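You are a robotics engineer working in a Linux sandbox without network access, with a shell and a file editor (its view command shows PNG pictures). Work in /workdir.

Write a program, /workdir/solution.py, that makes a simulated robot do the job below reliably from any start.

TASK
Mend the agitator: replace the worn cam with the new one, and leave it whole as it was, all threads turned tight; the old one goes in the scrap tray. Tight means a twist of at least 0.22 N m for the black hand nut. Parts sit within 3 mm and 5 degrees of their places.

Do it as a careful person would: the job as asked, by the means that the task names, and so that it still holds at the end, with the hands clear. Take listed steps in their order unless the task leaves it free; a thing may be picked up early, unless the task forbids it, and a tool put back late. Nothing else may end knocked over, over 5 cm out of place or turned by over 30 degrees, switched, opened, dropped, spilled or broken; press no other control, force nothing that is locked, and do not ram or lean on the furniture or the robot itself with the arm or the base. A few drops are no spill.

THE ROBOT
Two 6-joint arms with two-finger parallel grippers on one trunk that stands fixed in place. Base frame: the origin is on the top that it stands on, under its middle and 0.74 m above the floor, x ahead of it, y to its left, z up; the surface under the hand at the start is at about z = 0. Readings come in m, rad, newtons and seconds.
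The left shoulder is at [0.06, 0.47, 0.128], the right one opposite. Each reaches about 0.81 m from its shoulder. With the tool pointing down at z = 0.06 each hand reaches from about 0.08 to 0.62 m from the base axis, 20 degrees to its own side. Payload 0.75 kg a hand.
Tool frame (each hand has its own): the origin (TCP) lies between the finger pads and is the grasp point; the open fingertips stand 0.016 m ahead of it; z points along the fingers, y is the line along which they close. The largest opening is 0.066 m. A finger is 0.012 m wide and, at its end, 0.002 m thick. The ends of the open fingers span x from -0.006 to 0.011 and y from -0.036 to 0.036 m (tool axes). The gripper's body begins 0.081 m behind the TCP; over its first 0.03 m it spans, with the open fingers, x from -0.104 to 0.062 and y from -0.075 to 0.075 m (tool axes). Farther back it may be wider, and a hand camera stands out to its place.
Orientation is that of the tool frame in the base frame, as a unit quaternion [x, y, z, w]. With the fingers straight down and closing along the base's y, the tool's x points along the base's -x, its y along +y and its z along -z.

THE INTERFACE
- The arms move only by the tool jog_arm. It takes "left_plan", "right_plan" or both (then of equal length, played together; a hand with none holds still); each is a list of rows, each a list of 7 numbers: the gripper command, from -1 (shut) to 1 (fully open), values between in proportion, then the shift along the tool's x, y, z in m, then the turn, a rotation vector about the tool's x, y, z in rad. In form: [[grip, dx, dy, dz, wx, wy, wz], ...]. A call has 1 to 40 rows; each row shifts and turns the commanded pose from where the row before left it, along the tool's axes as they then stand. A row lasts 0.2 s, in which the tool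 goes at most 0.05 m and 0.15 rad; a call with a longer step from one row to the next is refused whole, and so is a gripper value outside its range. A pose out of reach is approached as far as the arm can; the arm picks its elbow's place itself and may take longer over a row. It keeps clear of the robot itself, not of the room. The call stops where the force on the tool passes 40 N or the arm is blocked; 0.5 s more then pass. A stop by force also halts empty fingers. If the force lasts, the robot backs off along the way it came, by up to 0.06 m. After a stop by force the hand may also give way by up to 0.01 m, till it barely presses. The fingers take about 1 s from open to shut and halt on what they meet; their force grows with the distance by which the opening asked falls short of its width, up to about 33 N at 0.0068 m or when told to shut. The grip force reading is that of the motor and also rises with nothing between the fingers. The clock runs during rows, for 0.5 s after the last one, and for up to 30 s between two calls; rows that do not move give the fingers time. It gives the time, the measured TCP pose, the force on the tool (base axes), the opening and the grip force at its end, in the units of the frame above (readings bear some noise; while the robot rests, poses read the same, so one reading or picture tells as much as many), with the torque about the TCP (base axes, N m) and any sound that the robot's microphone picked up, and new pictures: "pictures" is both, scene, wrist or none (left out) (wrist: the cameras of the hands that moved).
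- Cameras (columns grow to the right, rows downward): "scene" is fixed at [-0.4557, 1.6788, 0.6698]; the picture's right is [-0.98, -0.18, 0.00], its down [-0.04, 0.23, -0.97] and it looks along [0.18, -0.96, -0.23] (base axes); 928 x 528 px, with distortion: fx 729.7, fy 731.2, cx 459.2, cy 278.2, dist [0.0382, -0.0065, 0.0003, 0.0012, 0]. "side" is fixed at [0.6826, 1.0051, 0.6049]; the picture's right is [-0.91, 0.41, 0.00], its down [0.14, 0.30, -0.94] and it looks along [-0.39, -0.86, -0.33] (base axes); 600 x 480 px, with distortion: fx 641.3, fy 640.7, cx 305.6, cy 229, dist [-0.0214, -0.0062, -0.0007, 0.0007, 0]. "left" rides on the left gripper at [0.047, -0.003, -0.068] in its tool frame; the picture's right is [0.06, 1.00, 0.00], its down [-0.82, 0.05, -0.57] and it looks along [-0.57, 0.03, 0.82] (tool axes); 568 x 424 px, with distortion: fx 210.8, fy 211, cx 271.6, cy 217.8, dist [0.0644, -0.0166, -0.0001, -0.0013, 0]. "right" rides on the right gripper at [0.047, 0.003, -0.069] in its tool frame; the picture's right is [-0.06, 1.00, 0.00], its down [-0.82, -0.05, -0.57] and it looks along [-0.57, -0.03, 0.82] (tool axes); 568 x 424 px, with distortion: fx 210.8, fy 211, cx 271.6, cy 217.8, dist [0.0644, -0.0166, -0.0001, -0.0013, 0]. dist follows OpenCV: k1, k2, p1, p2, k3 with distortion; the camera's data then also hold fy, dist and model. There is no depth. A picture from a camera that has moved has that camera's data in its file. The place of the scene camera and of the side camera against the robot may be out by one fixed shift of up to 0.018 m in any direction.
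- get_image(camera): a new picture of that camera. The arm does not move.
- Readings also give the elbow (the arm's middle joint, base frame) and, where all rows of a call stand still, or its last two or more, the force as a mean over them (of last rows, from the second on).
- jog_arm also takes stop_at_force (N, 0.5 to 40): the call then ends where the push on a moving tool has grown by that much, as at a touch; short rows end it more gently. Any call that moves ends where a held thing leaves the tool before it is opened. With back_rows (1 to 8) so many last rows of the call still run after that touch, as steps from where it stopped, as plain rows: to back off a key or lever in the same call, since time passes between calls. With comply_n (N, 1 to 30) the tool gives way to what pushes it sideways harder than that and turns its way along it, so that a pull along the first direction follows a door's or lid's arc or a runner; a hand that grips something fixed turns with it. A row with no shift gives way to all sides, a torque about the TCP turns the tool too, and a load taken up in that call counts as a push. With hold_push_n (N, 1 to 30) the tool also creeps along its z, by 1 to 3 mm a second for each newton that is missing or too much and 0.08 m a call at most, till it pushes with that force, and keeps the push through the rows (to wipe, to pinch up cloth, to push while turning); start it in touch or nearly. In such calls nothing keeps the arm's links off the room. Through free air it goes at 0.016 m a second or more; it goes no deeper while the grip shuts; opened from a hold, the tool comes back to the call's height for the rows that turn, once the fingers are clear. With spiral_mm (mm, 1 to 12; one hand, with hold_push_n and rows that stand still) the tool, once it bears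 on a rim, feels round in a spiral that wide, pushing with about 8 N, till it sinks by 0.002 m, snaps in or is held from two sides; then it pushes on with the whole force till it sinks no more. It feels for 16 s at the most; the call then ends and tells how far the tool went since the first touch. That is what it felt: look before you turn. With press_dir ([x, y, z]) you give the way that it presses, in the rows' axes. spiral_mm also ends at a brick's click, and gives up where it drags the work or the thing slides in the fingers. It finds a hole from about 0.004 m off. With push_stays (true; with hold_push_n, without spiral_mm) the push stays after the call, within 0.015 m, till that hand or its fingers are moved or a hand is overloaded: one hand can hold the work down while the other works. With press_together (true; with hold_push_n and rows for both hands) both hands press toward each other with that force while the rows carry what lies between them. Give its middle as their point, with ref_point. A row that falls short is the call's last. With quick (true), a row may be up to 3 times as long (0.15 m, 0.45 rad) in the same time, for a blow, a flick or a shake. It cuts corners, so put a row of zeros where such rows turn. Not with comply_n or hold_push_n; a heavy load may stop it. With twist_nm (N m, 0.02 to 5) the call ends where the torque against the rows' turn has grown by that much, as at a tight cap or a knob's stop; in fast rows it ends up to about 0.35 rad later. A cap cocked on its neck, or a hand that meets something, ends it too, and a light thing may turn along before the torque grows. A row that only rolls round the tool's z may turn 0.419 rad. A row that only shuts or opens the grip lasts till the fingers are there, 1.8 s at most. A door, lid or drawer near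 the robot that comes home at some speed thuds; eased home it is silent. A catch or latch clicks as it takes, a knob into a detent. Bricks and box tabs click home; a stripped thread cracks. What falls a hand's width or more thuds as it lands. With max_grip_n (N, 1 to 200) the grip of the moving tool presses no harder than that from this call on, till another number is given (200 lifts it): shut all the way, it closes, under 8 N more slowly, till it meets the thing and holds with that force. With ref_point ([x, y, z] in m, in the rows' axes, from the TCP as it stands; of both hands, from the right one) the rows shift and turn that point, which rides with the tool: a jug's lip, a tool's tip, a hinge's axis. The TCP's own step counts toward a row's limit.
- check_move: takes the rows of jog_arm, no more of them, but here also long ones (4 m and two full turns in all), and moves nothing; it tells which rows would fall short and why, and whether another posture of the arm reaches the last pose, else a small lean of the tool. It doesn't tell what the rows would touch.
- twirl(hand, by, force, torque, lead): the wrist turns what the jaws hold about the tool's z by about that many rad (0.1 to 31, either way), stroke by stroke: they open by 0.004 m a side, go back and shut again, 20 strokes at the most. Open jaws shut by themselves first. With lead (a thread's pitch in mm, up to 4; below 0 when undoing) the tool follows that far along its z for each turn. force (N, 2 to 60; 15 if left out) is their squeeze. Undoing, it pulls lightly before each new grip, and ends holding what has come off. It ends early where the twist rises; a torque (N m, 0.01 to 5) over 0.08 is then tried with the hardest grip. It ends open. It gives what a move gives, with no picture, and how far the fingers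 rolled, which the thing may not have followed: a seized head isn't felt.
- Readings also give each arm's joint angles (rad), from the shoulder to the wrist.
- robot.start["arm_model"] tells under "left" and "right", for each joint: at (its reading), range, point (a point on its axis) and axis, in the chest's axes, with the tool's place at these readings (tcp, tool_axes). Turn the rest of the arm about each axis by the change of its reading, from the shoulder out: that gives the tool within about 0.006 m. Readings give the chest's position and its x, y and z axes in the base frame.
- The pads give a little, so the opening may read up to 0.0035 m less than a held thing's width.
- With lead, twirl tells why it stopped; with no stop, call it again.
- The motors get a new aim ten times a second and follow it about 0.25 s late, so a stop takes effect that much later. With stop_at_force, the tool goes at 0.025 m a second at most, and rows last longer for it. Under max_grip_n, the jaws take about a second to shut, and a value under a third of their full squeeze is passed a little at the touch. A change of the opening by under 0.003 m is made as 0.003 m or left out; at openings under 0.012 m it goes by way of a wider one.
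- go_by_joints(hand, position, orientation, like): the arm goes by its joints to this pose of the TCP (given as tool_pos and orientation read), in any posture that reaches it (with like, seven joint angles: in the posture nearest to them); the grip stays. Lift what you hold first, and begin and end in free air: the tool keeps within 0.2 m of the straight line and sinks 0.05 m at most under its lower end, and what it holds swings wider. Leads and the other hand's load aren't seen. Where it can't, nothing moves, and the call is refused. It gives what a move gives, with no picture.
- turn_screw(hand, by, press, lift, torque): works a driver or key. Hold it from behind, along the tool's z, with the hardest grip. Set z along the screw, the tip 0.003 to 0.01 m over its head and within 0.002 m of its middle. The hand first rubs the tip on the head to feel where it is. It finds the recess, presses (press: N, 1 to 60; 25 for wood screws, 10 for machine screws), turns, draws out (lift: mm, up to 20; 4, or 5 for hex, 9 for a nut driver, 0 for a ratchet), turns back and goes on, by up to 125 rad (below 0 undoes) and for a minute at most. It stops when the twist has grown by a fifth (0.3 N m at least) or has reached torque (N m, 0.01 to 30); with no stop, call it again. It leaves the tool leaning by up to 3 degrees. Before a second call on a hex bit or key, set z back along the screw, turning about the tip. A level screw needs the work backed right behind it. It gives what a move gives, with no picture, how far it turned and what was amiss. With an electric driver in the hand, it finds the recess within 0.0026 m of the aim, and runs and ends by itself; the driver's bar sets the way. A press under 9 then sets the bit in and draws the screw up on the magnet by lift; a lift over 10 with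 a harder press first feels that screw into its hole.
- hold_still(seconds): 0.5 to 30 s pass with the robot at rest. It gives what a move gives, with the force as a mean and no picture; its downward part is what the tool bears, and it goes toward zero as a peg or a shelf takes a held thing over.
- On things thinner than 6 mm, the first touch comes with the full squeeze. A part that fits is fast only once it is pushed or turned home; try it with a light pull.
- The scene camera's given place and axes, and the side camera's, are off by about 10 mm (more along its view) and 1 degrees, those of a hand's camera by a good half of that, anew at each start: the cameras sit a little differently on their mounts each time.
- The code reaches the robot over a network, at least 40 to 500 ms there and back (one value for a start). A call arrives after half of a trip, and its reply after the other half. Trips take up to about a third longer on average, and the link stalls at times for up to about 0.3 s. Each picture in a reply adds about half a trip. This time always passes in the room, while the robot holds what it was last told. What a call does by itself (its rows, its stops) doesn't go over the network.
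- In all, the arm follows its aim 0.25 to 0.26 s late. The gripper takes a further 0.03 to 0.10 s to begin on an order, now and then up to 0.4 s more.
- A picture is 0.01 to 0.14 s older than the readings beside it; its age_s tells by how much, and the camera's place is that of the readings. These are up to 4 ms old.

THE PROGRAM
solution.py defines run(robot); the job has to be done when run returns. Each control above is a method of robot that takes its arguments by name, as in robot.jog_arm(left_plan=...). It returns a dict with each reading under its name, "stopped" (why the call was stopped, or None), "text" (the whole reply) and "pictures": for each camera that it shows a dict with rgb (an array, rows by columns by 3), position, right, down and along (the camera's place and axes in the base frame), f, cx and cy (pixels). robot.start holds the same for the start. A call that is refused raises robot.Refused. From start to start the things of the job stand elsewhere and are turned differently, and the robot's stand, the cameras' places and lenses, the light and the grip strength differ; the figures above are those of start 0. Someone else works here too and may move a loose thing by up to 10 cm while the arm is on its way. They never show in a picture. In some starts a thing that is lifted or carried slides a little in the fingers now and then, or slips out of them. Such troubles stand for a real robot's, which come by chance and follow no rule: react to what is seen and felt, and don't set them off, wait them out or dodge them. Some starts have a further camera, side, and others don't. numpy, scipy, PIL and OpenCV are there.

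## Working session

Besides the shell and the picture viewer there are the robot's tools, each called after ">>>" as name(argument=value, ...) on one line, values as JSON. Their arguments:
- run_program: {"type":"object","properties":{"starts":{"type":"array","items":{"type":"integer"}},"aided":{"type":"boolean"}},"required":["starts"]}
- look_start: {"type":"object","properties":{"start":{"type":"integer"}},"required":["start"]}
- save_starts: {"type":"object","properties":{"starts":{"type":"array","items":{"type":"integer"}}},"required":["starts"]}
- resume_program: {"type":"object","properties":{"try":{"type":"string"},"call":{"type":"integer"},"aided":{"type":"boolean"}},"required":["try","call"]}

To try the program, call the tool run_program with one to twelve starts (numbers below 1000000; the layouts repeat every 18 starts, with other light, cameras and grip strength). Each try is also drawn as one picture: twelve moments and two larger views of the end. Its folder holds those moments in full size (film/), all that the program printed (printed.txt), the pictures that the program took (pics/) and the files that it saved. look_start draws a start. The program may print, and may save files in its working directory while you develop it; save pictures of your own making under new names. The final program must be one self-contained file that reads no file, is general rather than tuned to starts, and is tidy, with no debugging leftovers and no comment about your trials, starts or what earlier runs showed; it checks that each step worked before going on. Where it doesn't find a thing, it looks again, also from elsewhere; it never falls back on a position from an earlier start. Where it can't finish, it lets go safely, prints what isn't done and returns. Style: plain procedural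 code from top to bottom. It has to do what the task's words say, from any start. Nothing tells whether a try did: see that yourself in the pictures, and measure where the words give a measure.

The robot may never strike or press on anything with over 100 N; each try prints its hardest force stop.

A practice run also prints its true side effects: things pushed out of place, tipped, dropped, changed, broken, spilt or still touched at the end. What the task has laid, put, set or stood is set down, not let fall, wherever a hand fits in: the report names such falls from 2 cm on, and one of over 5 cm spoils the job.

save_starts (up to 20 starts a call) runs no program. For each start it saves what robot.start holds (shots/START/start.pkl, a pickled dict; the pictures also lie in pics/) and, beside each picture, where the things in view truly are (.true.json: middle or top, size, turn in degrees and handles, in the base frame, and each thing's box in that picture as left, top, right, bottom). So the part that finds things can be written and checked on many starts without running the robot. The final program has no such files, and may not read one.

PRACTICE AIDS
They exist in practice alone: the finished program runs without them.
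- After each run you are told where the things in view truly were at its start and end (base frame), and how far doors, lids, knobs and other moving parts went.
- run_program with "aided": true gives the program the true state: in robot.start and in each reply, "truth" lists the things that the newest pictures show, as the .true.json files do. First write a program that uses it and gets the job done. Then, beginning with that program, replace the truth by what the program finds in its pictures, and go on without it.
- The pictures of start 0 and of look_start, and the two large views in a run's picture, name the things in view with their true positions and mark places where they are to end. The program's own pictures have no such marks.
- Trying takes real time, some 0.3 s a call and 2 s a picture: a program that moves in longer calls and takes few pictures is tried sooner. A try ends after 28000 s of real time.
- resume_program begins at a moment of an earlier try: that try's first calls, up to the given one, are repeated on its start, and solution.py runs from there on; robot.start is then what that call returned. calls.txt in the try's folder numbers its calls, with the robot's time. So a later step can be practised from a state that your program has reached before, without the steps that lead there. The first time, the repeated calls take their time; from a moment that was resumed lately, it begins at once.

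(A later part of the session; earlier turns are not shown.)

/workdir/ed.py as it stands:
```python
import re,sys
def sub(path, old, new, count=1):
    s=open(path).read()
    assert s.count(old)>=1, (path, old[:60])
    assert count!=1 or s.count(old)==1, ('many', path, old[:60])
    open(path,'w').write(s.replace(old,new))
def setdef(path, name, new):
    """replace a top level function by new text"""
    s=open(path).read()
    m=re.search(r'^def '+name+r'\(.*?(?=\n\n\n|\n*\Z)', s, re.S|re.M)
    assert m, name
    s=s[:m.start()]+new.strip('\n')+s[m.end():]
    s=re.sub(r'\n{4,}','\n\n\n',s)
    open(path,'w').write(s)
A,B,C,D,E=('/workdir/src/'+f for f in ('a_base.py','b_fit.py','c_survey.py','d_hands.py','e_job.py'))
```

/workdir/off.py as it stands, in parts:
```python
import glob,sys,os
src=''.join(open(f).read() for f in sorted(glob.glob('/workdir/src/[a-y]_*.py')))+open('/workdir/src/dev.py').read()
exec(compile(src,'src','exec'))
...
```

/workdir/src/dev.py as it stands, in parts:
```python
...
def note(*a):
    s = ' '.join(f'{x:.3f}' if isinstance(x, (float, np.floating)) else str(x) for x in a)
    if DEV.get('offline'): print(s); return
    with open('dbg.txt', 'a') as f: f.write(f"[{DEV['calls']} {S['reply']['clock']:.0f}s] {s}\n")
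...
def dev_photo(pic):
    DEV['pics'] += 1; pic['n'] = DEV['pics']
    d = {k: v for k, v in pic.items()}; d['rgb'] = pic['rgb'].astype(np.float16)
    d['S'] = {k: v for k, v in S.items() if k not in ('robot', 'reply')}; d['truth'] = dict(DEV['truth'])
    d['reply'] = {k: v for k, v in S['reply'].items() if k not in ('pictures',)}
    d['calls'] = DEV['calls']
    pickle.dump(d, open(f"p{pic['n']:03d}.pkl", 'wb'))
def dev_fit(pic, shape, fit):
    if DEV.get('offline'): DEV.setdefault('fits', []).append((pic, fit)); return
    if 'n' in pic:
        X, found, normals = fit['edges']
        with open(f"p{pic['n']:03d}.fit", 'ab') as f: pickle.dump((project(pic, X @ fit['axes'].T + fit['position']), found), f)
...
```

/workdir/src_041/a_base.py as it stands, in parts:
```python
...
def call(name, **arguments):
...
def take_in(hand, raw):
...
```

```bash
cd /workdir && cp final_041.py solution.py; for d in runs/042_start*; do echo -n "${d: -3}: "; grep -E "cam yaw| align -?[0-9]|square up" $d/dbg.txt | sed -E 's/ new cam:.*//; s/^\[([0-9]+) [0-9]+s\] +/\1 /; s/cam yaw//; s/attempt\///; s/\/photo//' | tr '\n' ';' | cut -c1-900; echo; done; grep -E -B12 "TROUBLE" runs/042_start174/dbg.txt | cut -c1-200
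```

```text
168: 277  [-116, -107, -108] 4 mount/put_on/creep/nudge;294 align 8.500 None;316  [-109, -107, -108] 5 align/turn_cam/roll_to_yaw/roll;330 align 1.500 None;342  [-107, -106, -108] 5 work/align/hold_agitator;345 align -0.500 right;451 square up 1.159 [-0.21 -1.66  0.  ] -0.015;

169: 284  [-128, -79, -79] 4 mount/put_on/creep/nudge;302 align -41.500 None;324  [-170, -79, -79] 5 align/turn_cam/roll_to_yaw/roll;339 align 0.000 None;354 align -1.500 right;538 square up 1.989 [-0.05 -1.65 -0.  ] -1.185;

170: 307  [-128, -105, -102] 4 mount/put_on/creep/nudge;325 align 25.000 None;348  [-103, -105, -102] 5 align/turn_cam/roll_to_yaw/roll;364 align 0.500 None;380 align 1.000 left;391  [-101, -103, -102] 6 fetch/pick_up/hover/move;485 square up 0.528 [-0.78 -0.02 -0.  ] -4.629;

171: 278  [-124, -107, -107] 4 mount/put_on/creep/nudge;295 align 17.000 None;315  [-126, -107, -107] 5 align/turn_cam/shut_on/set_grip;316  [-109, -107, -107] 5 align/turn_cam/roll_to_yaw/roll;330 align 2.000 None;342  [-107, -105, -106] 5 work/align/hold_agitator;345 align 0.500 left;449 square up 0.513 [0.43 0.52 0.  ] -0.173;

172: 282  [-124, -116, -117] 4 mount/put_on/press;299 align 7.000 None;321  [-120, -117, -117] 5 align/turn_cam/roll_to_yaw/roll;337 align -0.000 None;348  [-118, -116, -117] 5 align/hold_agitator/set_grip;352 align 1.000 left;458 square up 1.496 [ 1.38  0.13 -0.  ] 0.246;

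173: 290  [-127, -83, -83] 4 mount/put_on/creep/nudge;307 align 44.000 None;329  [-84, -83, -83] 5 align/turn_cam/roll_to_yaw/roll;345 align 0.500 None;360 align 0.500 left;472 square up 1.574 [0.33 1.91 0.01] -1.863;

174: 330  [-125, -109, -109] 4 mount/put_on/creep/nudge;347 align 15.000 None;369  [-111, -109, -109] 5 align/turn_cam/roll_to_yaw/roll;385 align 0.500 None;401 align 0.500 left;508 square up 0.901 [-0.97 -1.3  -0.  ] -2.388;

175: 287  [-116, -87, -88] 4 mount/put_on/creep/nudge;304 align 29.500 None;326  [-88, -87, -88] 5 align/turn_cam/roll_to_yaw/roll;340 align -0.500 None;356 align -2.000 right;461 square up 2.702 [-7.45 -5.01  0.04] -7.102;

232: 290  [-120, -109, -108] 4 mount/put_on/creep/nudge;307 align 11.500 None;329  [-108, -109, -108] 5 align/turn_cam/roll_to_yaw/roll;344 align -0.500 None;356  [-110, -110, -108] 5 align/hold_agitator/set_grip;360 align 1.500 right;462 square up 1.277 [ 1.64 -2.12  0.  ] -12.601;

233: 286  [-119, -82, -82] 4 mount/put_on/creep/nudge;305 align 38.500 None;326  [-121, -82, -82] 5 align/turn_cam/shut_on/set_grip;327  [-83, -82, -82] 5 align/turn_cam/roll_to_yaw/roll;341 align -1.000 None;357 align 0.000 right;465 square up 2.264 [ 1.28 -0.81  0.  ] -0.842;

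234: 282  [-123, -53, -53] 4 mount/put_on/creep/nudge;299 align -20.000 None;321  [-144, -53, -53] 5 align/turn_cam/roll_to_yaw/roll;323  [-146, -53, -53] 5 align/turn_cam/open_from/set_grip;336 align 3.500 None;359  [-143, -53, -53] 5 align/turn_cam/roll_to_yaw/roll;374 align 0.000 None;389 align 1.000 left;574 square up 0.166 [6.83 1.67 0.03] -4.263;

235: 281  [-118, -104, -105] 4 mount/put_on/creep/nudge;298 align 14.500 None;320  [-104, -104, -105] 5 align/turn_cam/roll_to_yaw/roll;334 align 1.500 None;350 align 2.500 right;412  [-106, -104, -105] 7 mount/look_at_stack/move;456 square up 1.137 [ 1.66 -2.81 -0.  ] -0.939;

[187 273s]      settle [ 3.81 -3.07 12.2 ] [ 1.29 -0.64 -0.7 ]
[188 275s]      settle [ 0.07 -0.01 -1.75] [-0.18 -0.05  0.21]
[189 275s] stack right (array([188.57, -34.68,   0.89]), array([-0.02, -0.06]), np.float64(0.8), 248) base:[190, -32, 96] y-109 t0
[190 276s]      creep 208.8 [-0.18  0.86] lag 0.0 [-0.24  0.1 ] Fz 2.100
[191 277s]      creep 201.7 [0.34 0.92] lag 0.0 [-0.17  0.01] Fz 1.200
[192 278s]      creep 195.1 [0.69 0.69] lag 0.0 [-0.24  0.11] Fz 1.200
[193 279s]      creep 186.2 [-0.39  0.61] lag 0.0 [-0.17  0.01] Fz 2.100
[194 280s]      creep 179.5 [-0.56  0.76] lag 0.0 [-0.17  0.01] Fz 1.200
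[195 280s]      creep 174.1 [ 0.34 -0.61] lag 0.0 [-0.43  0.39] Fz 1.600
[196 281s]      creep 166.5 [-0.53 -0.69] lag 0.0 [-0.34  0.46] Fz 0.800
[197 282s]      creep 162.4 [ 0.41 -0.84] lag 2.9 [-0.68  0.35] Fz 1.800
[198 283s]      creep 159.0 [1.53 0.34] lag 6.6 [-1.05  0.08] Fz 2.100
[198 283s] TROUBLE scrap right worn cam the fingers met something on their way down
```

```bash
cd /workdir && sed -n 58,492p solution.py
```

```text
# ---------------------------------------------------------------- small geometry

def rot(vector):
    return Rotation.from_rotvec(vector).as_matrix()


def rotvec(matrix):
    return Rotation.from_matrix(matrix).as_rotvec()


def unit(v):
    v = np.asarray(v, float)
    return v / np.maximum(np.linalg.norm(v, axis=-1, keepdims=True), 1e-12)


def wrap(angle, period=2 * np.pi):
    return (angle + period / 2) % period - period / 2


def heading(angle):
    return np.array([np.cos(angle), np.sin(angle), 0.0])


def at_height(point, z):
    return np.array([point[0], point[1], z])


def turn_between(a, b):
    """The smallest rotation that takes direction a to direction b."""
    axis = np.cross(a, b)
    return rot(unit(axis) * np.arctan2(np.linalg.norm(axis), np.dot(a, b)))


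def joined(edges):
    return tuple(np.vstack(column) for column in zip(*edges))


def only(edge, keep):
    return tuple(column[keep] for column in edge)


def tool_axes(yaw, tilt=0.0):
    """Fingers down, camera looking toward yaw; tilt swings the fingers out that way."""
    return rot(UP * yaw) @ rot([0.0, -tilt, 0.0]) @ DOWN


def yaw_of(axes):
    return np.arctan2(-axes[0, 1], axes[1, 1])


# ---------------------------------------------------------------- the arms

def shoulder(hand):
    return np.array(S['model'][hand]['point'][1]) + S['chest']


def bearing(hand, point):
    d = np.asarray(point)[:2] - shoulder(hand)[:2]
    return np.arctan2(d[1], d[0])


def reach_to(hand, points):
    return np.linalg.norm(np.asarray(points)[..., :2] - shoulder(hand)[:2], axis=-1)


def forward(hand, q):
    """Tool position, tool axes and Jacobian at the six joint angles q."""
    model = S['model'][hand]
    turn, origin, axes, points = np.eye(3), np.zeros(3), [], []
    for angle, i in zip(q, (0, 1, 3, 4, 5, 6)):
        axis, point = turn @ unit(model['axis'][i]), turn @ model['point'][i] + origin
        step = rot(axis * (angle - model['at'][i]))
        turn, origin = step @ turn, step @ (origin - point) + point
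        axes.append(axis)
        points.append(point)
    tcp = turn @ model['tcp'] + origin
    axes = np.array(axes)
    jacobian = np.vstack([np.cross(axes, tcp - np.array(points)).T, axes.T])
    return tcp + S['chest'], turn @ np.array(model['tool_axes']).T, jacobian


def joints(hand):
    return np.delete(S['reply'][hand + '_joint angles'], 2)


def inverse(hand, position, axes):
    """The joint angles for a pose, with the forearm the usual way up."""
    q = joints(hand)
    for _ in range(30):
        p, R, J = forward(hand, q)
        miss = np.r_[position - p, rotvec(axes @ R.T)]
        if np.linalg.norm(miss) < 2e-4:
            break
        step = J.T @ np.linalg.solve(J @ J.T + 1e-4 * np.eye(6), miss)
        q = q + step * min(1.0, 0.3 / np.abs(step).max())
        q[2] = max(q[2], 0.3)
    if np.cos(q[3]) < 0:
        q[3:] = q[3] + np.pi, -q[4], q[5] + np.pi
    return wrap(q)


def arm_error(jacobian, error):
    """Shift and turn from the read pose to the true one: joint offsets, sag, and the hand's length and skew."""
    offsets = error[:6].copy()
    offsets[1] += error[6] * (jacobian[2, 1] + 0.5)
    offsets[2] += error[7] * (jacobian[2, 2] + 0.3)
    motion = jacobian @ offsets
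    pitch, ahead = jacobian[3:, 4], jacobian[3:, 5]
    return motion[:3] + error[8] * ahead, rot(motion[3:] + error[9] * np.cross(pitch, ahead))


def read_pose(hand):
    reply = S['reply']
    return np.array(reply[hand + '_tool_pos']), Rotation.from_quat(reply[hand + '_orientation']).as_matrix()


def pose(hand):
    """Where the tool truly is."""
    p, R = read_pose(hand)
    offset, turn = arm_error(forward(hand, joints(hand))[2], S['error'][hand])
    return p + offset, turn @ R


def as_read(hand, position, axes):
    """What the readings will say when the tool is truly at this pose."""
    p, R = position, axes
    for _ in range(2):
        offset, turn = arm_error(forward(hand, inverse(hand, p, R))[2], S['error'][hand])
        p, R = position - offset, turn.T @ axes
    return p, R


def stretch(hand, position, axes):
    """Distance from the shoulder to the wrist; the arm is straight at 0.606."""
    return np.linalg.norm(position - 0.2 * axes[:, 2] - shoulder(hand))


def tilt_to_reach(hand, position, yaw):
    for tilt in np.radians(np.arange(0, 60, 2)):
        if stretch(hand, position, tool_axes(yaw, tilt)) < 0.583:
            break
    return tilt


def call(name, **arguments):
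    try:
        reply = getattr(S['robot'], name)(**arguments)
    except S['robot'].Refused as refusal:
        raise Trouble(f'the robot refused a move: {refusal}')
    if 'left_tool_pos' in reply:
        S['reply'] = reply
    return reply


def jog(hand, rows, **options):
    """Play rows of shift and turn; raises Trouble if a part is lost or the arm is stopped unasked."""
    rows = [[S['grip'][hand]] + [float(v) for v in row] for row in rows]
    for i in range(0, len(rows), 40):
        reply = call('jog_arm', **{hand + '_plan': rows[i:i + 40]}, **options)
        held = S['held'].get(hand)
        if held and (grip_width(hand) < held['width'] - 0.008 or 'left the' in (reply['stopped'] or '')):
            S['place'][held['name']] = at_height(pose(hand)[0], 0.0)
            del S['held'][hand]
            raise Trouble(f"the {held['name']} slipped out of the fingers")
        if reply['stopped'] and not options:
            raise Trouble(f"the {hand} arm was stopped: {reply['stopped']}")
        if reply['stopped']:
            break
    return reply


def rows_between(start, end, step=0.03, least=1):
    (p0, R0), (p1, R1) = start, end
    turn = rotvec(R0.T @ R1)
    n = int(max(least, np.ceil(np.linalg.norm(p1 - p0) / step), np.ceil(np.linalg.norm(turn) / 0.14)))
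    return [np.r_[(R0 @ rot(turn * i / n)).T @ (p1 - p0), turn] / n for i in range(n)]


def move(hand, *poses, step=0.03, **options):
    """Go through true poses in straight lines."""
    rows, last = [], read_pose(hand)
    for position, axes in poses:
        aim = as_read(hand, np.asarray(position, float), axes)
        rows += rows_between(last, aim, step)
        last = aim
    return jog(hand, rows, **options)


def swing(hand, position, axes):
    """Go to a true pose by the joints, as is needed where the wrist passes through its straight posture."""
    p, R = as_read(hand, position, axes)
    like = np.array(S['reply'][hand + '_joint angles']) * [1, 1, 1, 1, 0, 0, 0]
    reply = call('go_by_joints', hand=hand, position=p.tolist(), like=like.tolist(),
                 orientation=Rotation.from_matrix(R).as_quat().tolist())
    if reply['stopped']:
        raise Trouble(f"the {hand} arm was stopped: {reply['stopped']}")


def gets_down_to(hand, position, axes):
    """Whether the arm can come down to a true pose, with some room to spare, without meeting its own foot."""
    spare = 0.008 * (UP + heading(bearing(hand, position)))
    (p0, R0), (p, R) = read_pose(hand), as_read(hand, position - spare, axes)
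    above = at_height(p, max(p0[2], p[2] + 0.05))
    rows = [np.r_[(above - p0) @ R0, rotvec(R0.T @ R)], np.r_[(p - above) @ R, 0, 0, 0]]
    plan = [[S['grip'][hand], *row.tolist()] for row in rows]
    return 'fall short' not in call('check_move', **{hand + '_plan': plan})['text']


def shift(hand, vector, step=0.02, **options):
    p, R = pose(hand)
    return move(hand, (p + vector, R), step=step, **options)


def settle(hand, position, axes):
    """Come to a true pose in spite of the joints' friction.

    Each try backs off upward and returns with the remaining error added, so that every joint
    arrives from the side that going further down needs.
    """
    for tries in range(3):
        p, R = pose(hand)
        miss, turn = position - p, rotvec(axes @ R.T)
        if tries and np.linalg.norm(miss * [1, 1, 0.4]) < 0.0012 and np.linalg.norm(turn) < 0.018:
            return
        q = joints(hand)
        p0, R0, J = forward(hand, q)
        away = J.T @ np.linalg.solve(J @ J.T + 1e-4 * np.eye(6), np.r_[0.012 * UP, 0, 0, 0])
        away = np.copysign(np.maximum(np.abs(away), [0.016, 0.04, 0.05, 0.02, 0.0, 0.03]),
                           away + [0.006, 0.0, -0.02, 0.008, 0.0, 0.012])
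        away[2] += max(0.0, 0.008 - J[2] @ away) / J[2, 2]
        away[4] = -(J[3:, :3] @ away[:3]) @ J[3:, 4]
        p1, R1, _ = forward(hand, q + away)
        end = p0 + miss, rot(turn) @ R0
        near = end[0] + 0.25 * (p1 - p0), rot(0.25 * rotvec(R1 @ R0.T)) @ end[1]
        far = p1 + miss, rot(turn) @ R1
        rows = rows_between((p0, R0), far, least=2) + rows_between(far, near, least=2)
        jog(hand, rows + rows_between(near, end, least=2) + [np.zeros(6)])


def set_grip(hand, width, force=None):
    """Open the fingers to a width, or shut them (width 0) with a force."""
    S['grip'][hand] = float(np.clip(2 * width / OPENING - 1, -1, 1))
    options = {} if force is None else {'max_grip_n': force}
    jog(hand, [np.zeros(6)], **options)
    return grip_width(hand)


def grip_width(hand):
    return S['reply'][hand + '_grip_width']


# ---------------------------------------------------------------- the hand cameras

def project(pic, points):
    X = (points - pic['eye']) @ pic['axes']
    depth = np.maximum(X[..., 2], 1e-4)
    x, y = X[..., 0] / depth, X[..., 1] / depth
    k1, k2, p1, p2, k3 = pic['dist']
    r2 = np.minimum(x * x + y * y, 3.6)
    k = 1 + r2 * (k1 + r2 * (k2 + r2 * k3))
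    return np.stack([pic['f'] * (x * k + 2 * p1 * x * y + p2 * (r2 + 2 * x * x)) + pic['cx'],
                     pic['fy'] * (y * k + p1 * (r2 + 2 * y * y) + 2 * p2 * x * y) + pic['cy']], -1)


def rays(pic, pixels):
    pixels = np.asarray(pixels, float)
    x = xd = (pixels[..., 0] - pic['cx']) / pic['f']
    y = yd = (pixels[..., 1] - pic['cy']) / pic['fy']
    k1, k2, p1, p2, k3 = pic['dist']
    for _ in range(8):
        r2 = np.minimum(x * x + y * y, 3.6)
        k = 1 + r2 * (k1 + r2 * (k2 + r2 * k3))
        x, y = (xd - 2 * p1 * x * y - p2 * (r2 + 2 * x * x)) / k, (yd - p1 * (r2 + 2 * y * y) - 2 * p2 * x * y) / k
    return unit(np.stack([x, y, np.ones_like(x)], -1) @ pic['axes'].T)


def on_plane(pic, pixels, z):
    d = rays(pic, pixels)
    return pic['eye'] + d * (z - pic['eye'][2]) / np.minimum(d[..., 2:], -1e-3)


def given_camera(raw):
    u, _, vt = np.linalg.svd(np.array([raw['right'], raw['down'], raw['along']]).T)
    return np.array(raw['position']), u @ vt


def aim_picture(pic, error=None):
    """Set the picture's true tool and camera pose from the readings and the calibration."""
    hand = pic['hand']
    offset, turn = arm_error(pic['jacobian'], S['error'][hand] if error is None else error)
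    p, R = pic['read'][0] + offset, turn @ pic['read'][1]
    pic['tool'] = p, R
    pic['eye'], pic['axes'] = p + R @ S['mount'][hand][0], R @ S['mount'][hand][1]
    return pic


def take_in(hand, raw):
    eye, axes = given_camera(raw)
    offset, turn = S['given mount'][hand]
    R = axes @ turn.T
    pic = {key: raw[key] for key in ('f', 'cx', 'cy')}
    pic.update(hand=hand, fy=raw.get('fy', raw['f']), dist=raw.get('dist', np.zeros(5)),
               rgb=(raw['rgb'] * S['balance'][hand]).astype(np.float32), width=grip_width(hand),
               read=(eye - R @ offset, R), jacobian=forward(hand, joints(hand))[2])
    return aim_picture(pic)


def photo(hand):
    pic = take_in(hand, call('get_image', camera=hand)['pictures'][hand])
    return pic


def in_tool_axes(pic, camera):
    return dict(pic, eye=camera[0], axes=camera[1])


def finger_edge(width, edge, side, shares):
    a, b = FINGER_EDGES[edge]
    return (a + np.outer(shares, b - a) + [0, width / 2, 0]) * [1, side, 1]


def finger_mask(pic):
    """True where the hand's own fingers hide the view."""
    if 'fingers' not in pic:
        rows, columns = pic['rgb'].shape[:2]
        view = in_tool_axes(pic, S['mount'][pic['hand']])
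        mask = np.zeros((rows, columns), np.uint8)
        for side in (-1, 1):
            rim = np.vstack([finger_edge(pic['width'], 0, side, np.linspace(1, 0, 6)),
                             finger_edge(pic['width'], 2, side, np.linspace(0, 1.15, 8))])
            rim = project(view, rim)
            far = columns / 2 + side * columns
            corners = [[rim[-1, 0], 2 * rows], [far, 2 * rows], [far, rim[0, 1] - 10]]
            cv2.fillPoly(mask, [np.vstack([rim, corners]).round().astype(np.int32)], 1)
        pic['fingers'] = cv2.dilate(mask, np.ones((7, 7))) > 0
    return pic['fingers']


def edge_normals(pic, points, tangents, outward):
    pixels = project(pic, points)
    t = unit(project(pic, points + 1e-4 * tangents) - pixels)
    normals = np.stack([t[:, 1], -t[:, 0]], 1)
    inward = ((project(pic, points + 1e-4 * outward) - pixels) * normals).sum(1) < 0
    return pixels, np.where(inward[:, None], -normals, normals)


def find_edges(image, pixels, normals, reach):
    """Along each normal, where a grey image falls or a colour image changes most, and by how much."""
    s = np.arange(-reach - 1, reach + 1.01, 0.5)
    t = np.stack([-normals[:, 1], normals[:, 0]], 1)
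    profile = 0
    for offset in (-1, 0, 1):
        P = (pixels + offset * t)[:, None] + s[None, :, None] * normals[:, None]
        profile = profile + sample(image, P) / 3
    fall, s = profile[:, :-4] - profile[:, 4:], s[2:-2]
    if image.ndim == 3:
        fall = np.linalg.norm(fall, axis=2) * 8 / np.sqrt(profile.mean((1, 2)) + 10)[:, None]
    k = np.clip(np.argmax(fall * (1 - 0.3 * (s / reach) ** 2), 1), 1, len(s) - 2)
    a, b, c = (fall[np.arange(len(k)), k + j] for j in (-1, 0, 1))
    place = s[k] + 0.5 * np.clip(0.5 * (a - c) / np.minimum(a - 2 * b + c, -1e-6), -1, 1)
    return pixels + place[:, None] * normals, b


def sample(image, pixels):
    if image.ndim == 3:
        return np.stack([sample(image[..., i], pixels) for i in range(3)], -1)
    return map_coordinates(image, [pixels[..., 1], pixels[..., 0]], order=1, mode='nearest')


def inside(pic, pixels, margin=3):
    rows, columns = pic['rgb'].shape[:2]
    return ((pixels >= margin) & (pixels <= np.array([columns, rows]) - 1 - margin)).all(-1)


def lookup(image, pixels):
    ij = np.clip(np.round(pixels), 0, np.array(image.shape[1::-1]) - 1).astype(int)
    return image[ij[..., 1], ij[..., 0]]


def finger_outline(width):
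    """Points on the fingers' outline, with its direction and the way out of the finger."""
    pieces = []
    for side in (-1, 1):
        for edge, shares in enumerate(((0.08, 1, 22), (0.25, 0.75, 5), (0.05, 1, 30))):
            X = finger_edge(width, edge, side, np.linspace(*shares))
            pieces.append((X, 0 * X + unit(X[-1] - X[0]), 0 * X + ([1, 0, 0.3] if edge == 0 else [0, -side, 0])))
    return joined(pieces)


def calibrate_mount(hand, pics):
    """Find where the camera truly sits on the hand from the outline of the open fingers."""
    offset, turn = S['given mount'][hand]
    darkness = [-100 * np.log(pic['rgb'].mean(2) + 15) for pic in pics]
    spread = np.array([0.005, 0.005, 0.006, 0.008, 0.008, 0.008])
    points, tangents, outward = finger_outline(OPENING)

    def view(x):
        return in_tool_axes(pics[0], (offset + x[:3], rot(x[3:]) @ turn))

    def misfit(x):
        return np.r_[((project(view(x), X) - found) * normals).sum(1), 0.3 * x / spread]

    always_dark = cv2.blur(np.min(darkness, 0), (3, 3))
    grid = np.mgrid[-24:25:2, -24:25:2, -30:31:3].reshape(3, -1, 1).transpose(1, 2, 0) / 1000
    within, without = (lookup(always_dark, project(view(np.zeros(6)), (points + depth * outward)[::2] - grid))
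                       for depth in (-0.0015, 0.0015))
    x = np.r_[grid[np.argmax(np.minimum(within - without, 80).sum(1)), 0], 0, 0, 0]
    for reach in (12, 8, 4, 2):
        pixels, across = edge_normals(view(x), points, tangents, outward)
        seen = []
        for image in darkness:
            edges, strength = find_edges(image, pixels, across, reach)
            seen.append(only((points, edges, across), (strength > 25) & inside(pics[0], edges)))
        X, found, normals = joined(seen)
        fit = least_squares(misfit, x, loss='cauchy', f_scale=max(0.3, reach / 6), x_scale=spread)
        x = fit.x
    if np.median(np.abs(fit.fun)) > 0.5 or len(X) < 65 * len(pics):
        return False
    S['mount'][hand] = view(x)['eye'], view(x)['axes']
    return True


def begin(robot):
    start = robot.start
    S.clear()
    S.update(robot=robot, reply=start, model=start['arm_model'], chest=np.array(start['chest position']))
    S.update({key: {} for key in ('grip', 'error', 'given mount', 'mount', 'balance', 'held', 'stack', 'place')})
    for hand in HANDS:
        p, R = read_pose(hand)
        eye, axes = given_camera(start['pictures'][hand])
        S['grip'][hand] = S['balance'][hand] = 1.0
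        S['error'][hand] = np.zeros(10)
        S['given mount'][hand] = S['mount'][hand] = R.T @ (eye - p), R.T @ axes
```

```bash
cd /workdir && sed -n 492,968p solution.py
```

```text
# ---------------------------------------------------------------- fitting round things to a picture

def channel(pic, name):
    """An image in which the named colour is bright; 'rgb' is the picture itself."""
    if name not in pic:
        pic[name] = pic['rgb'] @ np.float32({'white': (-0.5, 0, 1), 'blue': (-1, 0, 1), 'green': (-0.5, 1, -0.5)}[name])
    return pic[name]


def hidden(eye, points, solids, margin=0.0):
    """Which points are hidden from the eye by upright cylinders on the axis."""
    d = eye - points
    a = (d[:, :2] ** 2).sum(1) + 1e-12
    b = (points[:, :2] * d[:, :2]).sum(1)
    c = (points[:, :2] ** 2).sum(1)
    rise = np.where(np.abs(d[:, 2]) < 1e-9, 1e-9, d[:, 2])
    out = np.zeros(len(points), bool)
    for r, foot, top, _ in solids:
        square = b * b - a * (c - (r + margin) ** 2)
        root = np.sqrt(np.maximum(square, 0))
        t0, t1 = (foot - margin - points[:, 2]) / rise, (top + margin - points[:, 2]) / rise
        enter = np.maximum(np.maximum((-b - root) / a, np.minimum(t0, t1)), 0)
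        leave = np.minimum(np.minimum((-b + root) / a, np.maximum(t0, t1)), 1)
        out |= (square > 0) & (leave > enter)
    return out


def circle(r, z, n=72):
    """Points, tangents and outward directions of a level circle."""
    t = (np.arange(n) + 0.5) * 2 * np.pi / n
    out = np.stack([np.cos(t), np.sin(t), 0 * t], 1)
    return r * out + z * UP, np.cross(UP, out), out


def flanks(eye, solid, n):
    """The two straight lines of a cylinder's silhouette."""
    r, foot, top, _ = solid
    half = np.arccos(min(1.0, r / max(np.hypot(eye[0], eye[1]), 1e-6)))
    z = np.outer(foot + (top - foot) * (np.arange(n if half > 0.3 else 0) + 0.5) / max(n, 1), UP)
    out = [heading(np.arctan2(eye[1], eye[0]) + sense * half) for sense in (-1, 1)]
    return joined([(r * u + z, 0 * z + UP, 0 * z + u) for u in out])


def outline(eye, solid, n=72, sides=8):
    """The silhouette of a cylinder."""
    r, foot, top, _ = solid
    X, T, out = circle(r, 0.0, n)
    facing = out @ eye > r
    upper = ~facing if eye[2] > top else facing
    lower = ~facing if eye[2] < foot else facing
    return joined([only((X + top * UP, T, out + UP), upper), only((X + foot * UP, T, out - UP), lower),
                   flanks(eye, solid, sides)])


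def face_edges(eye, solid):
    """The near rim of a cylinder's top face and its bore, unless the face is seen edge on."""
    r, _, top, bore = solid
    rim = circle(r, top, 64)
    edge = joined([only(rim, rim[2] @ eye > r), circle(bore, top, int(16 + 1600 * bore))])
    return edge if eye[2] > top + 0.2 * np.hypot(eye[0], eye[1]) else only(edge, slice(0))


def solid_outline(eye, solid):
    return outline(eye, solid, 64, int((solid[2] - solid[1]) / 0.004))


def part_edges(eye, name):
    """What shows of a part whose underside is at the origin, and in which colour it is sought."""
    r, foot, top, bore = PARTS[name]
    solid = (r, 0.0, top - foot, bore)
    if name != 'cap':
        return [('green' if name == 'new cam' else 'rgb', solid_outline(eye, solid)), ('rgb', face_edges(eye, solid))]
    hole = circle(*CAP_HOLE, 20)
    at_rim = hole[0] + (eye - hole[0]) * (top - foot - CAP_HOLE[1]) / max(eye[2] - CAP_HOLE[1], 1e-3)
    return [('blue', outline(eye, solid, 72, 8)), ('rgb', only(hole, np.hypot(*at_rim.T[:2]) < bore - 0.001))]


def gather_edges(pic, shape, position, axes, reach, cover):
    """Model points of a shape that should be in view, with the edges found near them."""
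    seen = []
    for colour, (X, T, out) in shape(axes.T @ (pic['eye'] - position)):
        world = X @ axes.T + position
        pixels, normals = edge_normals(pic, world, T @ axes.T, out @ axes.T)
        free = in_view(pic, world, cover)
        found, strength = find_edges(channel(pic, colour), pixels[free], normals[free], reach)
        seen.append((X[free], found, normals[free], (strength > 5) & inside(pic, found, 2)))
    return tuple(np.concatenate(column) for column in zip(*seen))


def in_view(pic, points, cover=None):
    """Which points lie in the picture, clear of a cover (a fit and its solid), and between or clear of the fingers."""
    pixels, (p, R) = project(pic, points), pic['tool']
    free = (np.abs((points - p) @ R[:, 1]) < pic['width'] / 2 + 0.002) | ~lookup(finger_mask(pic), pixels)
    free &= inside(pic, pixels) & ((points - pic['eye']) @ pic['axes'][:, 2] > 0.01)
    if cover is not None:
        position, axes = cover['position'], cover['axes']
        free &= ~hidden((pic['eye'] - position) @ axes, (points - position) @ axes, [cover['solid']], 0.002)
    return free


def fit_shape(pic, shape, position, axes, spread, reaches=(5, 3, 2), cover=None):
    """Fit the place and turn of a thing. spread tells how far each of the six may be from the guess."""
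    spread, x = np.array(spread), np.zeros(6)

    def placed(x):
        return position + axes @ x[:3], axes @ rot(x[3:])

    def off(x):
        p, R = placed(x)
        return ((project(pic, X @ R.T + p) - found) * normals).sum(1)

    for reach in reaches:
        X, found, normals, good = gather_edges(pic, shape, *placed(x), reach, cover)
        expected = len(X)
        X, found, normals = X[good], found[good], normals[good]
        if len(X) < 12:
            return dict(position=position, axes=axes, share=0.0, count=0)
        scale = max(0.35, reach / 8)
        for _ in range(6):
            r = off(x)
            J = np.array([(off(x + 1e-6 * e) - r) / 1e-6 for e in np.eye(6)]).T
            weight = 0.1 / (scale ** 2 + r ** 2)
            x = x - np.linalg.solve(J.T @ (weight[:, None] * J) + np.diag(spread ** -2.0),
                                    J.T @ (weight * r) + x / spread ** 2)
    close = np.abs(off(x)) < 0.8
    p, R = placed(x)
    fit = dict(position=p, axes=R, share=close.sum() / expected, count=int(close.sum()), edges=(X, found, normals))
    return fit


def plan_view(pic, centre, span, step, axes=np.eye(3), cover=None):
    """The picture laid out on a plane: its points, their colours, and which of them are seen."""
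    s = np.arange(-round(span / step), round(span / step) + 1) * step
    points = centre + s[None, :, None] * axes[:, 0] + s[:, None, None] * axes[:, 1]
    pixels = project(pic, points).astype(np.float32)
    colours = cv2.remap(pic['rgb'], pixels, None, cv2.INTER_LINEAR, borderMode=cv2.BORDER_REPLICATE)
    return points, colours, in_view(pic, points.reshape(-1, 3), cover).reshape(points.shape[:2])


def edge_field(colours):
    """Each pixel's edge as a complex number: its size is the sureness, its angle twice that of the normal."""
    colours = cv2.GaussianBlur(np.sqrt(colours + 10), (0, 0), 1.2)
    change = cv2.Sobel(colours, -1, 1, 0) + 1j * cv2.Sobel(colours, -1, 0, 1)
    return (change ** 2).sum(2) / ((np.abs(change) ** 2).sum(2) + 0.5)


def circle_centres(pic, centre, radii, span, axes=np.eye(3), most=4):
    """The likeliest centres of concentric circles on a plane, within span of a point."""
    step = max(0.0005, np.linalg.norm(centre - pic['eye']) / 260, span / 200)
    points, colours, seen = plan_view(pic, centre, span + max(radii), step, axes)
    field = edge_field(colours) * seen
    n = int(max(radii) / step) + 4
    y, x = np.mgrid[-n:n + 1, -n:n + 1]
    band = sum(np.exp(-0.5 * ((np.hypot(x, y) - r / step) / 1.2) ** 2) / np.sqrt(r) for r in radii)
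    wave = band / band.sum() * np.exp(2j * np.arctan2(y, x))
    score = sum(cv2.filter2D(part(field).copy(), -1, part(wave).copy(), borderType=cv2.BORDER_CONSTANT)
                for part in (np.real, np.imag))
    score[np.linalg.norm(points - centre, axis=2) > span] = 0
    peaks = (score == cv2.dilate(score, np.ones((9, 9)))) & (score > max(0.06, 0.4 * score.max()))
    return points[peaks][np.argsort(-score[peaks])[:most]]


def colour_fits(name, rgb):
    """Whether colours could be those of the part's top face."""
    red, green, blue = np.moveaxis(np.asarray(rgb, float) + 4, -1, 0)
    return {'new cam': (green > 1.12 * red) & (green > 1.05 * blue),
            'cap': (blue > 1.25 * red) & (blue > 0.98 * green),
            'worn cam': (red > 1.22 * blue) & (red > green) & (red < 190),
            'ring': (red < 1.18 * blue) & (blue < 1.4 * red) & (green < 1.12 * blue) & (green > 65),
            'nut': (green < 115) & (red < 1.35 * blue) & (blue < 1.5 * red)}[name]


def fit_part(pic, name, position, axes, spread):
    """Fit a part, placed by the middle of its underside; gives None unless outline and colour agree."""
    r, foot, top, bore = PARTS[name]
    height = top - foot
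    fit = fit_shape(pic, lambda eye: part_edges(eye, name), position, axes, spread)
    eye = (pic['eye'] - fit['position']) @ fit['axes']
    if eye[2] - height > 0.6 * np.hypot(eye[0], eye[1]):
        face, least = circle((r + bore) / 2 if name != 'cap' else 0.8 * r, height, 24)[0], 0.65
    else:
        face = np.vstack([circle(r, z * height, 24)[0] for z in (0.15, 0.5, 0.85)])
        face, least = face[face[:, :2] @ unit(eye[:2]) > 0.5 * r], 0.25 if name == 'new cam' else 0.5
    face = face @ fit['axes'].T + fit['position']
    face = face[in_view(pic, face)]
    if fit['count'] < 30 or fit['share'] < 0.45 or len(face) < 8:
        return None
    colours = sample(pic['rgb'], project(pic, face))
    return dict(fit, solid=(r, 0.0, height, bore)) if colour_fits(name, colours).mean() > least else None


def merit(fit):
    return fit['share'] * fit['count']


def best_of(fits):
    return max(filter(None, fits), key=merit, default=None)


def find_part(pic, name, near, span, axes=np.eye(3), rises=(0.0,), lean=0.02, possible=bool):
    """A part that stands along the axes' z, with its underside within span of near."""
    r, foot, top, bore = PARTS[name]
    lift = (top - foot) * axes[:, 2]
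    guesses = [centre - lift for rise in rises
               for centre in circle_centres(pic, near + lift + rise * axes[:, 2], (r, bore), span, axes)]
    fits = [fit_part(pic, name, guess, axes, (0.01, 0.01, 0.006, lean, lean, 1e-5)) for guess in [near] + guesses]
    return best_of(fit for fit in fits if fit and possible(fit))


def lying_guesses(pic, name, near, span):
    """Likely poses of a part on its side, by how well the picture's edges run along its outline."""
    r, foot, top, _ = PARTS[name]
    points, colours, seen = plan_view(pic, at_height(near, r), span, 0.002)
    points = points[seen & (cv2.dilate(colour_fits(name, colours).astype(np.uint8), np.ones((7, 7))) > 0)]
    field, half = edge_field(pic['rgb']), np.linspace(-0.5, 0.5, 7)
    around = np.pi * np.r_[half, [0.5] * 3, -half, [-0.5] * 3, -1 - half][:, None, None]
    lengthwise = (top - foot) / 2 * np.r_[[1] * 7, 0.5, 0, -0.5, [-1] * 7, -0.5, 0, 0.5, [1] * 7][:, None, None]
    rated = []
    for angle in np.radians(np.arange(0, 360, 10)):
        axis = heading(angle)
        middles = points[(pic['eye'] - points) @ axis > 0]
        across = unit(np.cross(axis, pic['eye'] - middles))
        line = project(pic, middles + lengthwise * axis
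                       + r * (np.sin(around) * across + np.cos(around) * np.cross(across, axis)))
        piece = np.diff(line, axis=0) @ [1, 1j]
        match = -(lookup(field, (line[1:] + line[:-1]) / 2) * piece.conj() ** 2).real / (np.abs(piece) + 1e-6)
        rated.append(np.c_[match.sum(0) / np.abs(piece).sum(0), middles, 0.03 * axis + 0 * middles])
    rated = np.vstack(rated)
    for _ in range(6):
        if len(rated):
            best = rated[np.argmax(rated[:, 0])]
            rated = rated[np.linalg.norm(rated[:, 1:] - best[1:], axis=1) > 0.012]
            axis = unit(best[4:])
            yield best[1:4] - (top - foot) / 2 * axis, np.array([UP, np.cross(axis, UP), axis]).T


def dog_angle(pic, fit, radius=0.0232):
    """The direction of one of the new cam's four white dogs."""
    X, _, out = circle(radius, DOG_TOP)
    blue = sample(pic['rgb'][..., 2], project(pic, X + fit['position']))
    return np.angle((blue * (out[:, 0] + 1j * out[:, 1]) ** 4).sum()) / 4


def hole_contrast(pic, fit, z):
    """How much a small spot stands out from its surroundings at a height on a fitted axis."""
    colours = np.log(plan_view(pic, axis_at(fit, z), 0.01, 0.0025, fit['axes'])[1] + 10)
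    return np.linalg.norm(colours - cv2.medianBlur(colours, 5), axis=2)[3:6, 3:6].max()


def upside_down(pic, name, fit):
    """The cap then shows its hole on top, the new cam's dogs slant the other way; the rest are alike both ways up."""
    if name == 'cap':
        return hole_contrast(pic, fit, fit['solid'][2]) > max(0.5, hole_contrast(pic, fit, CAP_HOLE[1]))
    return name == 'new cam' and wrap(dog_angle(pic, fit, 0.025) - dog_angle(pic, fit, 0.0222), np.pi / 2) < 0


def stands_out(pic, name, fit):
    """Whether the part's colour ends at the fitted outline, as it does not on wood grain or on a larger thing."""
    r, _, top, _ = fit['solid']
    rims = np.vstack([circle(r, z, 24)[0] for z in (0.0, top)]) @ fit['axes'].T + fit['position']
    outside = np.ones(pic['rgb'].shape[:2], np.uint8)
    cv2.fillConvexPoly(outside, cv2.convexHull(project(pic, rims).round().astype(np.int32)), 0)
    away = cv2.distanceTransform(outside, cv2.DIST_L2, 3)
    around = cv2.blur(pic['rgb'], (3, 3))[(away > 2) & (away < 5) & ~finger_mask(pic)]
    alike = colour_fits(name, around) & (around.mean(1) < 1.1 * np.median(pic['rgb'][away == 0].mean(1)))
    return alike.sum() < (0.35 if name == 'worn cam' else 0.15) * len(alike)


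def find_fallen(pic, name, near, span):
    """A part that stands either way up, leans or lies on its side."""
    def possible(fit):
        return fit and (merit(fit) > 65 or stands_out(pic, name, fit))

    lying = [fit_part(pic, name, position, axes, (0.004, 0.01, 0.01, 0.2, 0.1, 1e-5))
             for position, axes in lying_guesses(pic, name, near, span)]
    standing = find_part(pic, name, near, span, possible=possible)
    if standing is None or standing['share'] < 0.7:
        standing = best_of([standing, find_part(pic, name, near, span, lean=0.15, possible=possible)])
    fit = best_of([*filter(possible, lying), standing])
    if fit and fit['axes'][2, 2] > 0.7 and upside_down(pic, name, fit):
        fit.update(position=axis_at(fit, fit['solid'][2]), axes=fit['axes'] * [1, -1, -1])
    return fit


def stack_solids(parts):
    return [AUGER, POST, POST_TOP, THREAD, PIN] + [PARTS[name] for name in parts]


def disc_edges(eye, solids):
    rim = outline(eye, DISC, 120, 0)
    hub = [(0.031, 0.05, 0.127, 0), (0.04, 0.006, 0.05, 0), (0.086, 0.008, 0.03 if eye[2] < 0.2 else 0.009, 0)]
    return only(rim, ~hidden(eye, rim[0], hub) & ~hidden(eye, rim[0], solids, 0.002))


def stack_edges(eye, parts):
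    """What shows of the agitator with these parts on it."""
    solids = stack_solids(parts)
    pieces = [edges(eye, PARTS[name]) for name in parts[-2:] for edges in (solid_outline, face_edges)]
    pieces += [flanks(eye, THREAD, 5), flanks(eye, PIN, 5)]
    if len(parts) < 2:
        pieces += [circle(AUGER[0], AUGER[2]), circle(POST[0], POST[2], 36), flanks(eye, POST, 8)]
    if len(parts) == 2:
        pieces.append(circle(POST_TOP[0], POST_TOP[2], 36))
    edge = joined(pieces)
    return [('white', disc_edges(eye, solids)), ('rgb', only(edge, ~hidden(eye, edge[0], solids, -0.0004)))]


def fit_foot(pic, stack, cover=None):
    """The agitator's axis moved to where its foot is now."""
    fit = fit_shape(pic, lambda eye: [('white', disc_edges(eye, [AUGER]))], stack['position'], stack['axes'],
                    (0.01, 0.01, 1e-5 if cover else 0.001, 1e-5, 1e-5, 1e-5), (8, 4, 2), cover)
    return fit if fit['share'] > 0.5 and fit['count'] >= 15 else None


def fit_stack(pic, parts, near, cover=None):
    """The agitator's axis with these parts on it. The foot, which stands out best, is fitted first."""
    foot = fit_foot(pic, upright(at_height(near, 0.0)), cover)
    fit = foot and fit_shape(pic, lambda eye: stack_edges(eye, parts), foot['position'], np.eye(3),
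                             (0.003, 0.003, 0.002, 0.005, 0.005, 1e-5), (4, 3, 2), cover)
    return fit if fit and fit['share'] > 0.5 else None


def find_stack(pic, parts, near, span):
    centres = circle_centres(pic, at_height(near, DISC[2]), DISC[:1], span, most=8)
    fit = best_of(fit_stack(pic, parts, centre) for centre in [near, *centres])
    return fit if fit and fit['count'] > 60 else None


def vane_angle(pic, stack):
    """The direction of one of the foot's four vanes, whose upper edges show as bright ridges."""
    score, foot = 0, stack['position']
    for r, z in np.linspace((0.044, 0.043), (0.08, 0.029), 10):
        X, across, _ = circle(r, z, 360)
        left, ridge, right = (np.log(sample(pic['rgb'], project(pic, foot + X + s * across)).mean(1) + 10)
                              for s in (-0.004, 0.0, 0.004))
        free = ~hidden(pic['eye'] - foot, X, [(0.031, 0.05, 0.15, 0)]) & in_view(pic, foot + X)
        score = score + free * np.clip(ridge - (left + right) / 4 - np.maximum(left, right) / 2, -0.1, 0.2)
    score = sum(np.roll(score.reshape(4, 90).sum(0), k) for k in range(-2, 3))
    return np.radians(np.argmax(score) + 0.5)


def seated_dog_angle(pic, fit, z=0.01):
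    """The direction of one of the new cam's dogs on the agitator, from where they hide its green side."""
    eye = pic['eye'] - fit['position']
    X, _, out = circle(PARTS['new cam'][0], z, 360)
    X = X[out @ unit(at_height(eye, 0.0)) > 0.6]
    red, green, _ = sample(pic['rgb'], project(pic, X + fit['position'])).T
    sight = (X + np.linspace(0.0005, DOG_TOP - z, 4)[:, None, None] * (eye - X) / (eye[2] - z)) @ [1, 1j, 0]
    angles = np.radians(np.arange(0, 90, 0.5))
    behind = [(np.abs(sight) < np.interp(wrap(np.angle(sight) - angle, np.pi / 2), *DOG_SHAPE)).any(0)
              for angle in angles]
    return angles[np.argmax(np.corrcoef((red + 10) / (green + 10), behind)[0, 1:])]


def axis_at(fit, z):
    """The point of a fitted axis that lies z above its foot."""
    return fit['position'] + z * fit['axes'][:, 2]


def middle_of(fit):
    return axis_at(fit, fit['solid'][2] / 2)


def upright(position):
    return dict(position=position, axes=np.eye(3))


def whole_agitator(eye):
    cap = PARTS['cap']
    return [('white', disc_edges(eye, stack_solids(PARTS))), ('blue', outline(eye, cap))]


def blobs(mask, least):
    count, labels, stats, centres = cv2.connectedComponentsWithStats(mask.astype(np.uint8))
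    order = sorted(range(1, count), key=lambda i: -stats[i, 4])
    return [(centres[i], stats[i, 4], labels == i) for i in order[:8] if stats[i, 4] >= least]


def on_bench(point):
    return 0.03 < point[0] < 0.5 and abs(point[1]) < 0.45


def find_agitator(pic, near=None):
    """The whole agitator, found by its blue cap and proved by the outlines of cap and foot."""
    blue = colour_fits('cap', cv2.blur(pic['rgb'], (3, 3))) & ~finger_mask(pic)
    guesses = [at_height(on_plane(pic, centre, 0.205), 0.0) for centre, _, _ in blobs(blue, 150)]
    fits = [fit_shape(pic, whole_agitator, guess, np.eye(3), (0.05, 0.05, 0.02, 0.06, 0.06, 1e-5), (25, 16, 8, 4, 2))
            for guess in filter(on_bench, guesses + ([] if near is None else [near]))]
    return best_of(fit for fit in fits if fit['share'] > 0.55 and fit['count'] > 70)


def calibrate_arm(hand, views):
    """Find the joints' errors that make the agitator stand upright, on the table, at one place."""
    spread = np.array([1e-4, 0.015, 0.02, 0.035, 0.035, 0.03, 0.02, 0.03, 0.004, 0.012])
    usual = np.array([0, 0, 0.005, 0, 0, 0, 0, 0.01, 0, 0])

    def misfit(x):
        out = []
        for pic, fit in views:
            X, found, normals = fit['edges']
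            out.append(((project(aim_picture(pic, x[:-2]), X + [*x[-2:], 0]) - found) * normals).sum(1))
        return np.r_[np.concatenate(out), 2 * (x[:-2] - usual) / spread]

    guess = np.r_[usual, views[-1][1]['position'][:2]]
    result = least_squares(misfit, guess, loss='soft_l1', x_scale=0.01)
    S['error'][hand] = result.x[:-2]
    ends = np.cumsum([len(fit['edges'][0]) for _, fit in views])
    worst = max(np.median(np.abs(r)) for r in np.split(result.fun, ends)[:-1])
    return at_height(result.x[-2:], 0.0), worst


# ---------------------------------------------------------------- looking round

def rest_pose(hand):
    position = np.array([0.2, 0.35 * SIDE[hand], 0.28])
    return position, tool_axes(bearing(hand, position))


def view_pose(hand, point, distance, z, tilt=0.0):
    """A pose that looks at a point from a distance before it, on the line from the shoulder."""
    yaw = bearing(hand, point)
    distance = min(distance, reach_to(hand, point) - 0.13)
    position = at_height(point, z) - distance * heading(yaw)
    return position, tool_axes(yaw, max(tilt, tilt_to_reach(hand, position, yaw)))


def go_to_rest(hand):
    p = pose(hand)[0]
    z = max(p[2], 0.24)
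    if joints(hand)[4] < 0.4 or abs(joints(hand)[3]) > 1.5:
        swing(hand, *rest_pose(hand))
    else:
        move(hand, view_pose(hand, p, 0.0, z), view_pose(hand, p, np.clip(reach_to(hand, p) - 0.25, 0, 0.12), z),
             rest_pose(hand))


def calibrate_colour(hand, views):
    """Balance the camera's colours on the cream plastic of the agitator."""
    colours = []
    for pic, fit in views:
        X = np.vstack([circle(0.075, 0.004, 36)[0]] + [circle(AUGER[0], z, 24)[0] for z in (0.07, 0.09, 0.11)])
        X = X[~hidden((pic['eye'] - fit['position']) @ fit['axes'], X, stack_solids(PARTS), -0.002)]
        X = X @ fit['axes'].T + fit['position']
        colours.append(sample(pic['rgb'], project(pic, X[in_view(pic, X)])))
    colours = np.vstack(colours)
    dimmer = colours[colours.max(1) <= np.median(colours.max(1))]
    tint = np.median(dimmer / dimmer.mean(1, keepdims=True), 0)
    S['balance'][hand] = CREAM / (tint * np.median(colours.mean(1)))


def look_for_agitator(hand, pics):
    for x, y in ((0.22, 0.0), (0.22, -0.12), (0.22, 0.12), (0.34, 0.0), (0.14, 0.0)):
        move(hand, view_pose(hand, (x, y), 0.22, 0.3, np.radians(15)))
        pics.append(photo(hand))
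        if calibrate_mount(hand, pics[-3:]):
            fit = find_agitator(aim_picture(pics[-1]))
            if fit:
                return at_height(axis_at(fit, 0.2), 0.0)
    raise Trouble('the agitator was not found')


def calibrate(hand):
    """Calibrate one arm and its camera on a few views of the whole agitator."""
    S['error'][hand] = np.zeros(10)
    pics, views = [take_in(hand, S['robot'].start['pictures'][hand])], []
    place = look_for_agitator(hand, pics)
    for distance, z, tilt in ((0.18, 0.27, 0), (0.2, 0.15, 30), (0.11, 0.23, 10), (0.05, 0.275, 0)):
        move(hand, view_pose(hand, place, distance, z, np.radians(tilt)))
        pics.append(photo(hand))
        calibrate_mount(hand, pics[-6:])
        fit = find_agitator(aim_picture(pics[-1]), place)
        if fit is None:
            raise Trouble('the agitator was lost from view')
        views.append((pics[-1], fit))
        place, worst = calibrate_arm(hand, views)
        if worst > 1.3:
```

```bash
cd /workdir && grep -n -B1 -A1 "dev_photo\|dev_fit" src/a_base.py src/b_fit.py && python3 - <<'EOF'
exec(open('/workdir/ed.py').read())
import re
setdef(A,'photo','''def photo(hand):
    return take_in(hand, call('get_image', camera=hand)['pictures'][hand])
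''')
s=open(B).read()
s2=re.sub(r"    fit = (dict\(position=p, axes=R, share=close[^\n]*)\n    dev_fit[^\n]*\n    return fit\n", r"    return \1\n", s)
assert s2!=s
open(B,'w').write(s2)
open('/workdir/src/dev.py','a').write('''
_photo = photo
def photo(hand):
    pic = _photo(hand); dev_photo(pic); return pic
''')
EOF
./final.sh; diff final_041.py solution.py; python3 lint.py | head -6; python3 - <<'EOF'
import re
s=open('/workdir/solution.py').read()
print(re.findall(r"\n +(\w+) = [^\n]*\n +return \1\n", s))
print([w for w in ('open(','pickle','truth','note(','dev','time.') if w in s])
EOF
cp solution.py final_043.py; rm -f runs/042_start*/p*.pkl runs/042_start*/p*.fit
```

```text
src/a_base.py-368-    pic = take_in(hand, call('get_image', camera=hand)['pictures'][hand])
src/a_base.py:369:    dev_photo(pic)  # dev
src/a_base.py-370-    return pic
--
src/b_fit.py-127-    fit = dict(position=p, axes=R, share=close.sum() / expected, count=int(close.sum()), edges=(X, found, normals))
src/b_fit.py:128:    dev_fit(pic, shape, fit)  # dev
src/b_fit.py-129-    return fit
1862 solution.py
366,367c366
<     pic = take_in(hand, call('get_image', camera=hand)['pictures'][hand])
<     return pic
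---
>     return take_in(hand, call('get_image', camera=hand)['pictures'][hand])
619,620c618
<     fit = dict(position=p, axes=R, share=close.sum() / expected, count=int(close.sum()), edges=(X, found, normals))
<     return fit
---
>     return dict(position=p, axes=R, share=close.sum() / expected, count=int(close.sum()), edges=(X, found, normals))
unused top: ['run']
  long take_fallen 33
set_up unused {'name'}    
inspect unused {'name'}    
long lines []
[]
[]
[]
```

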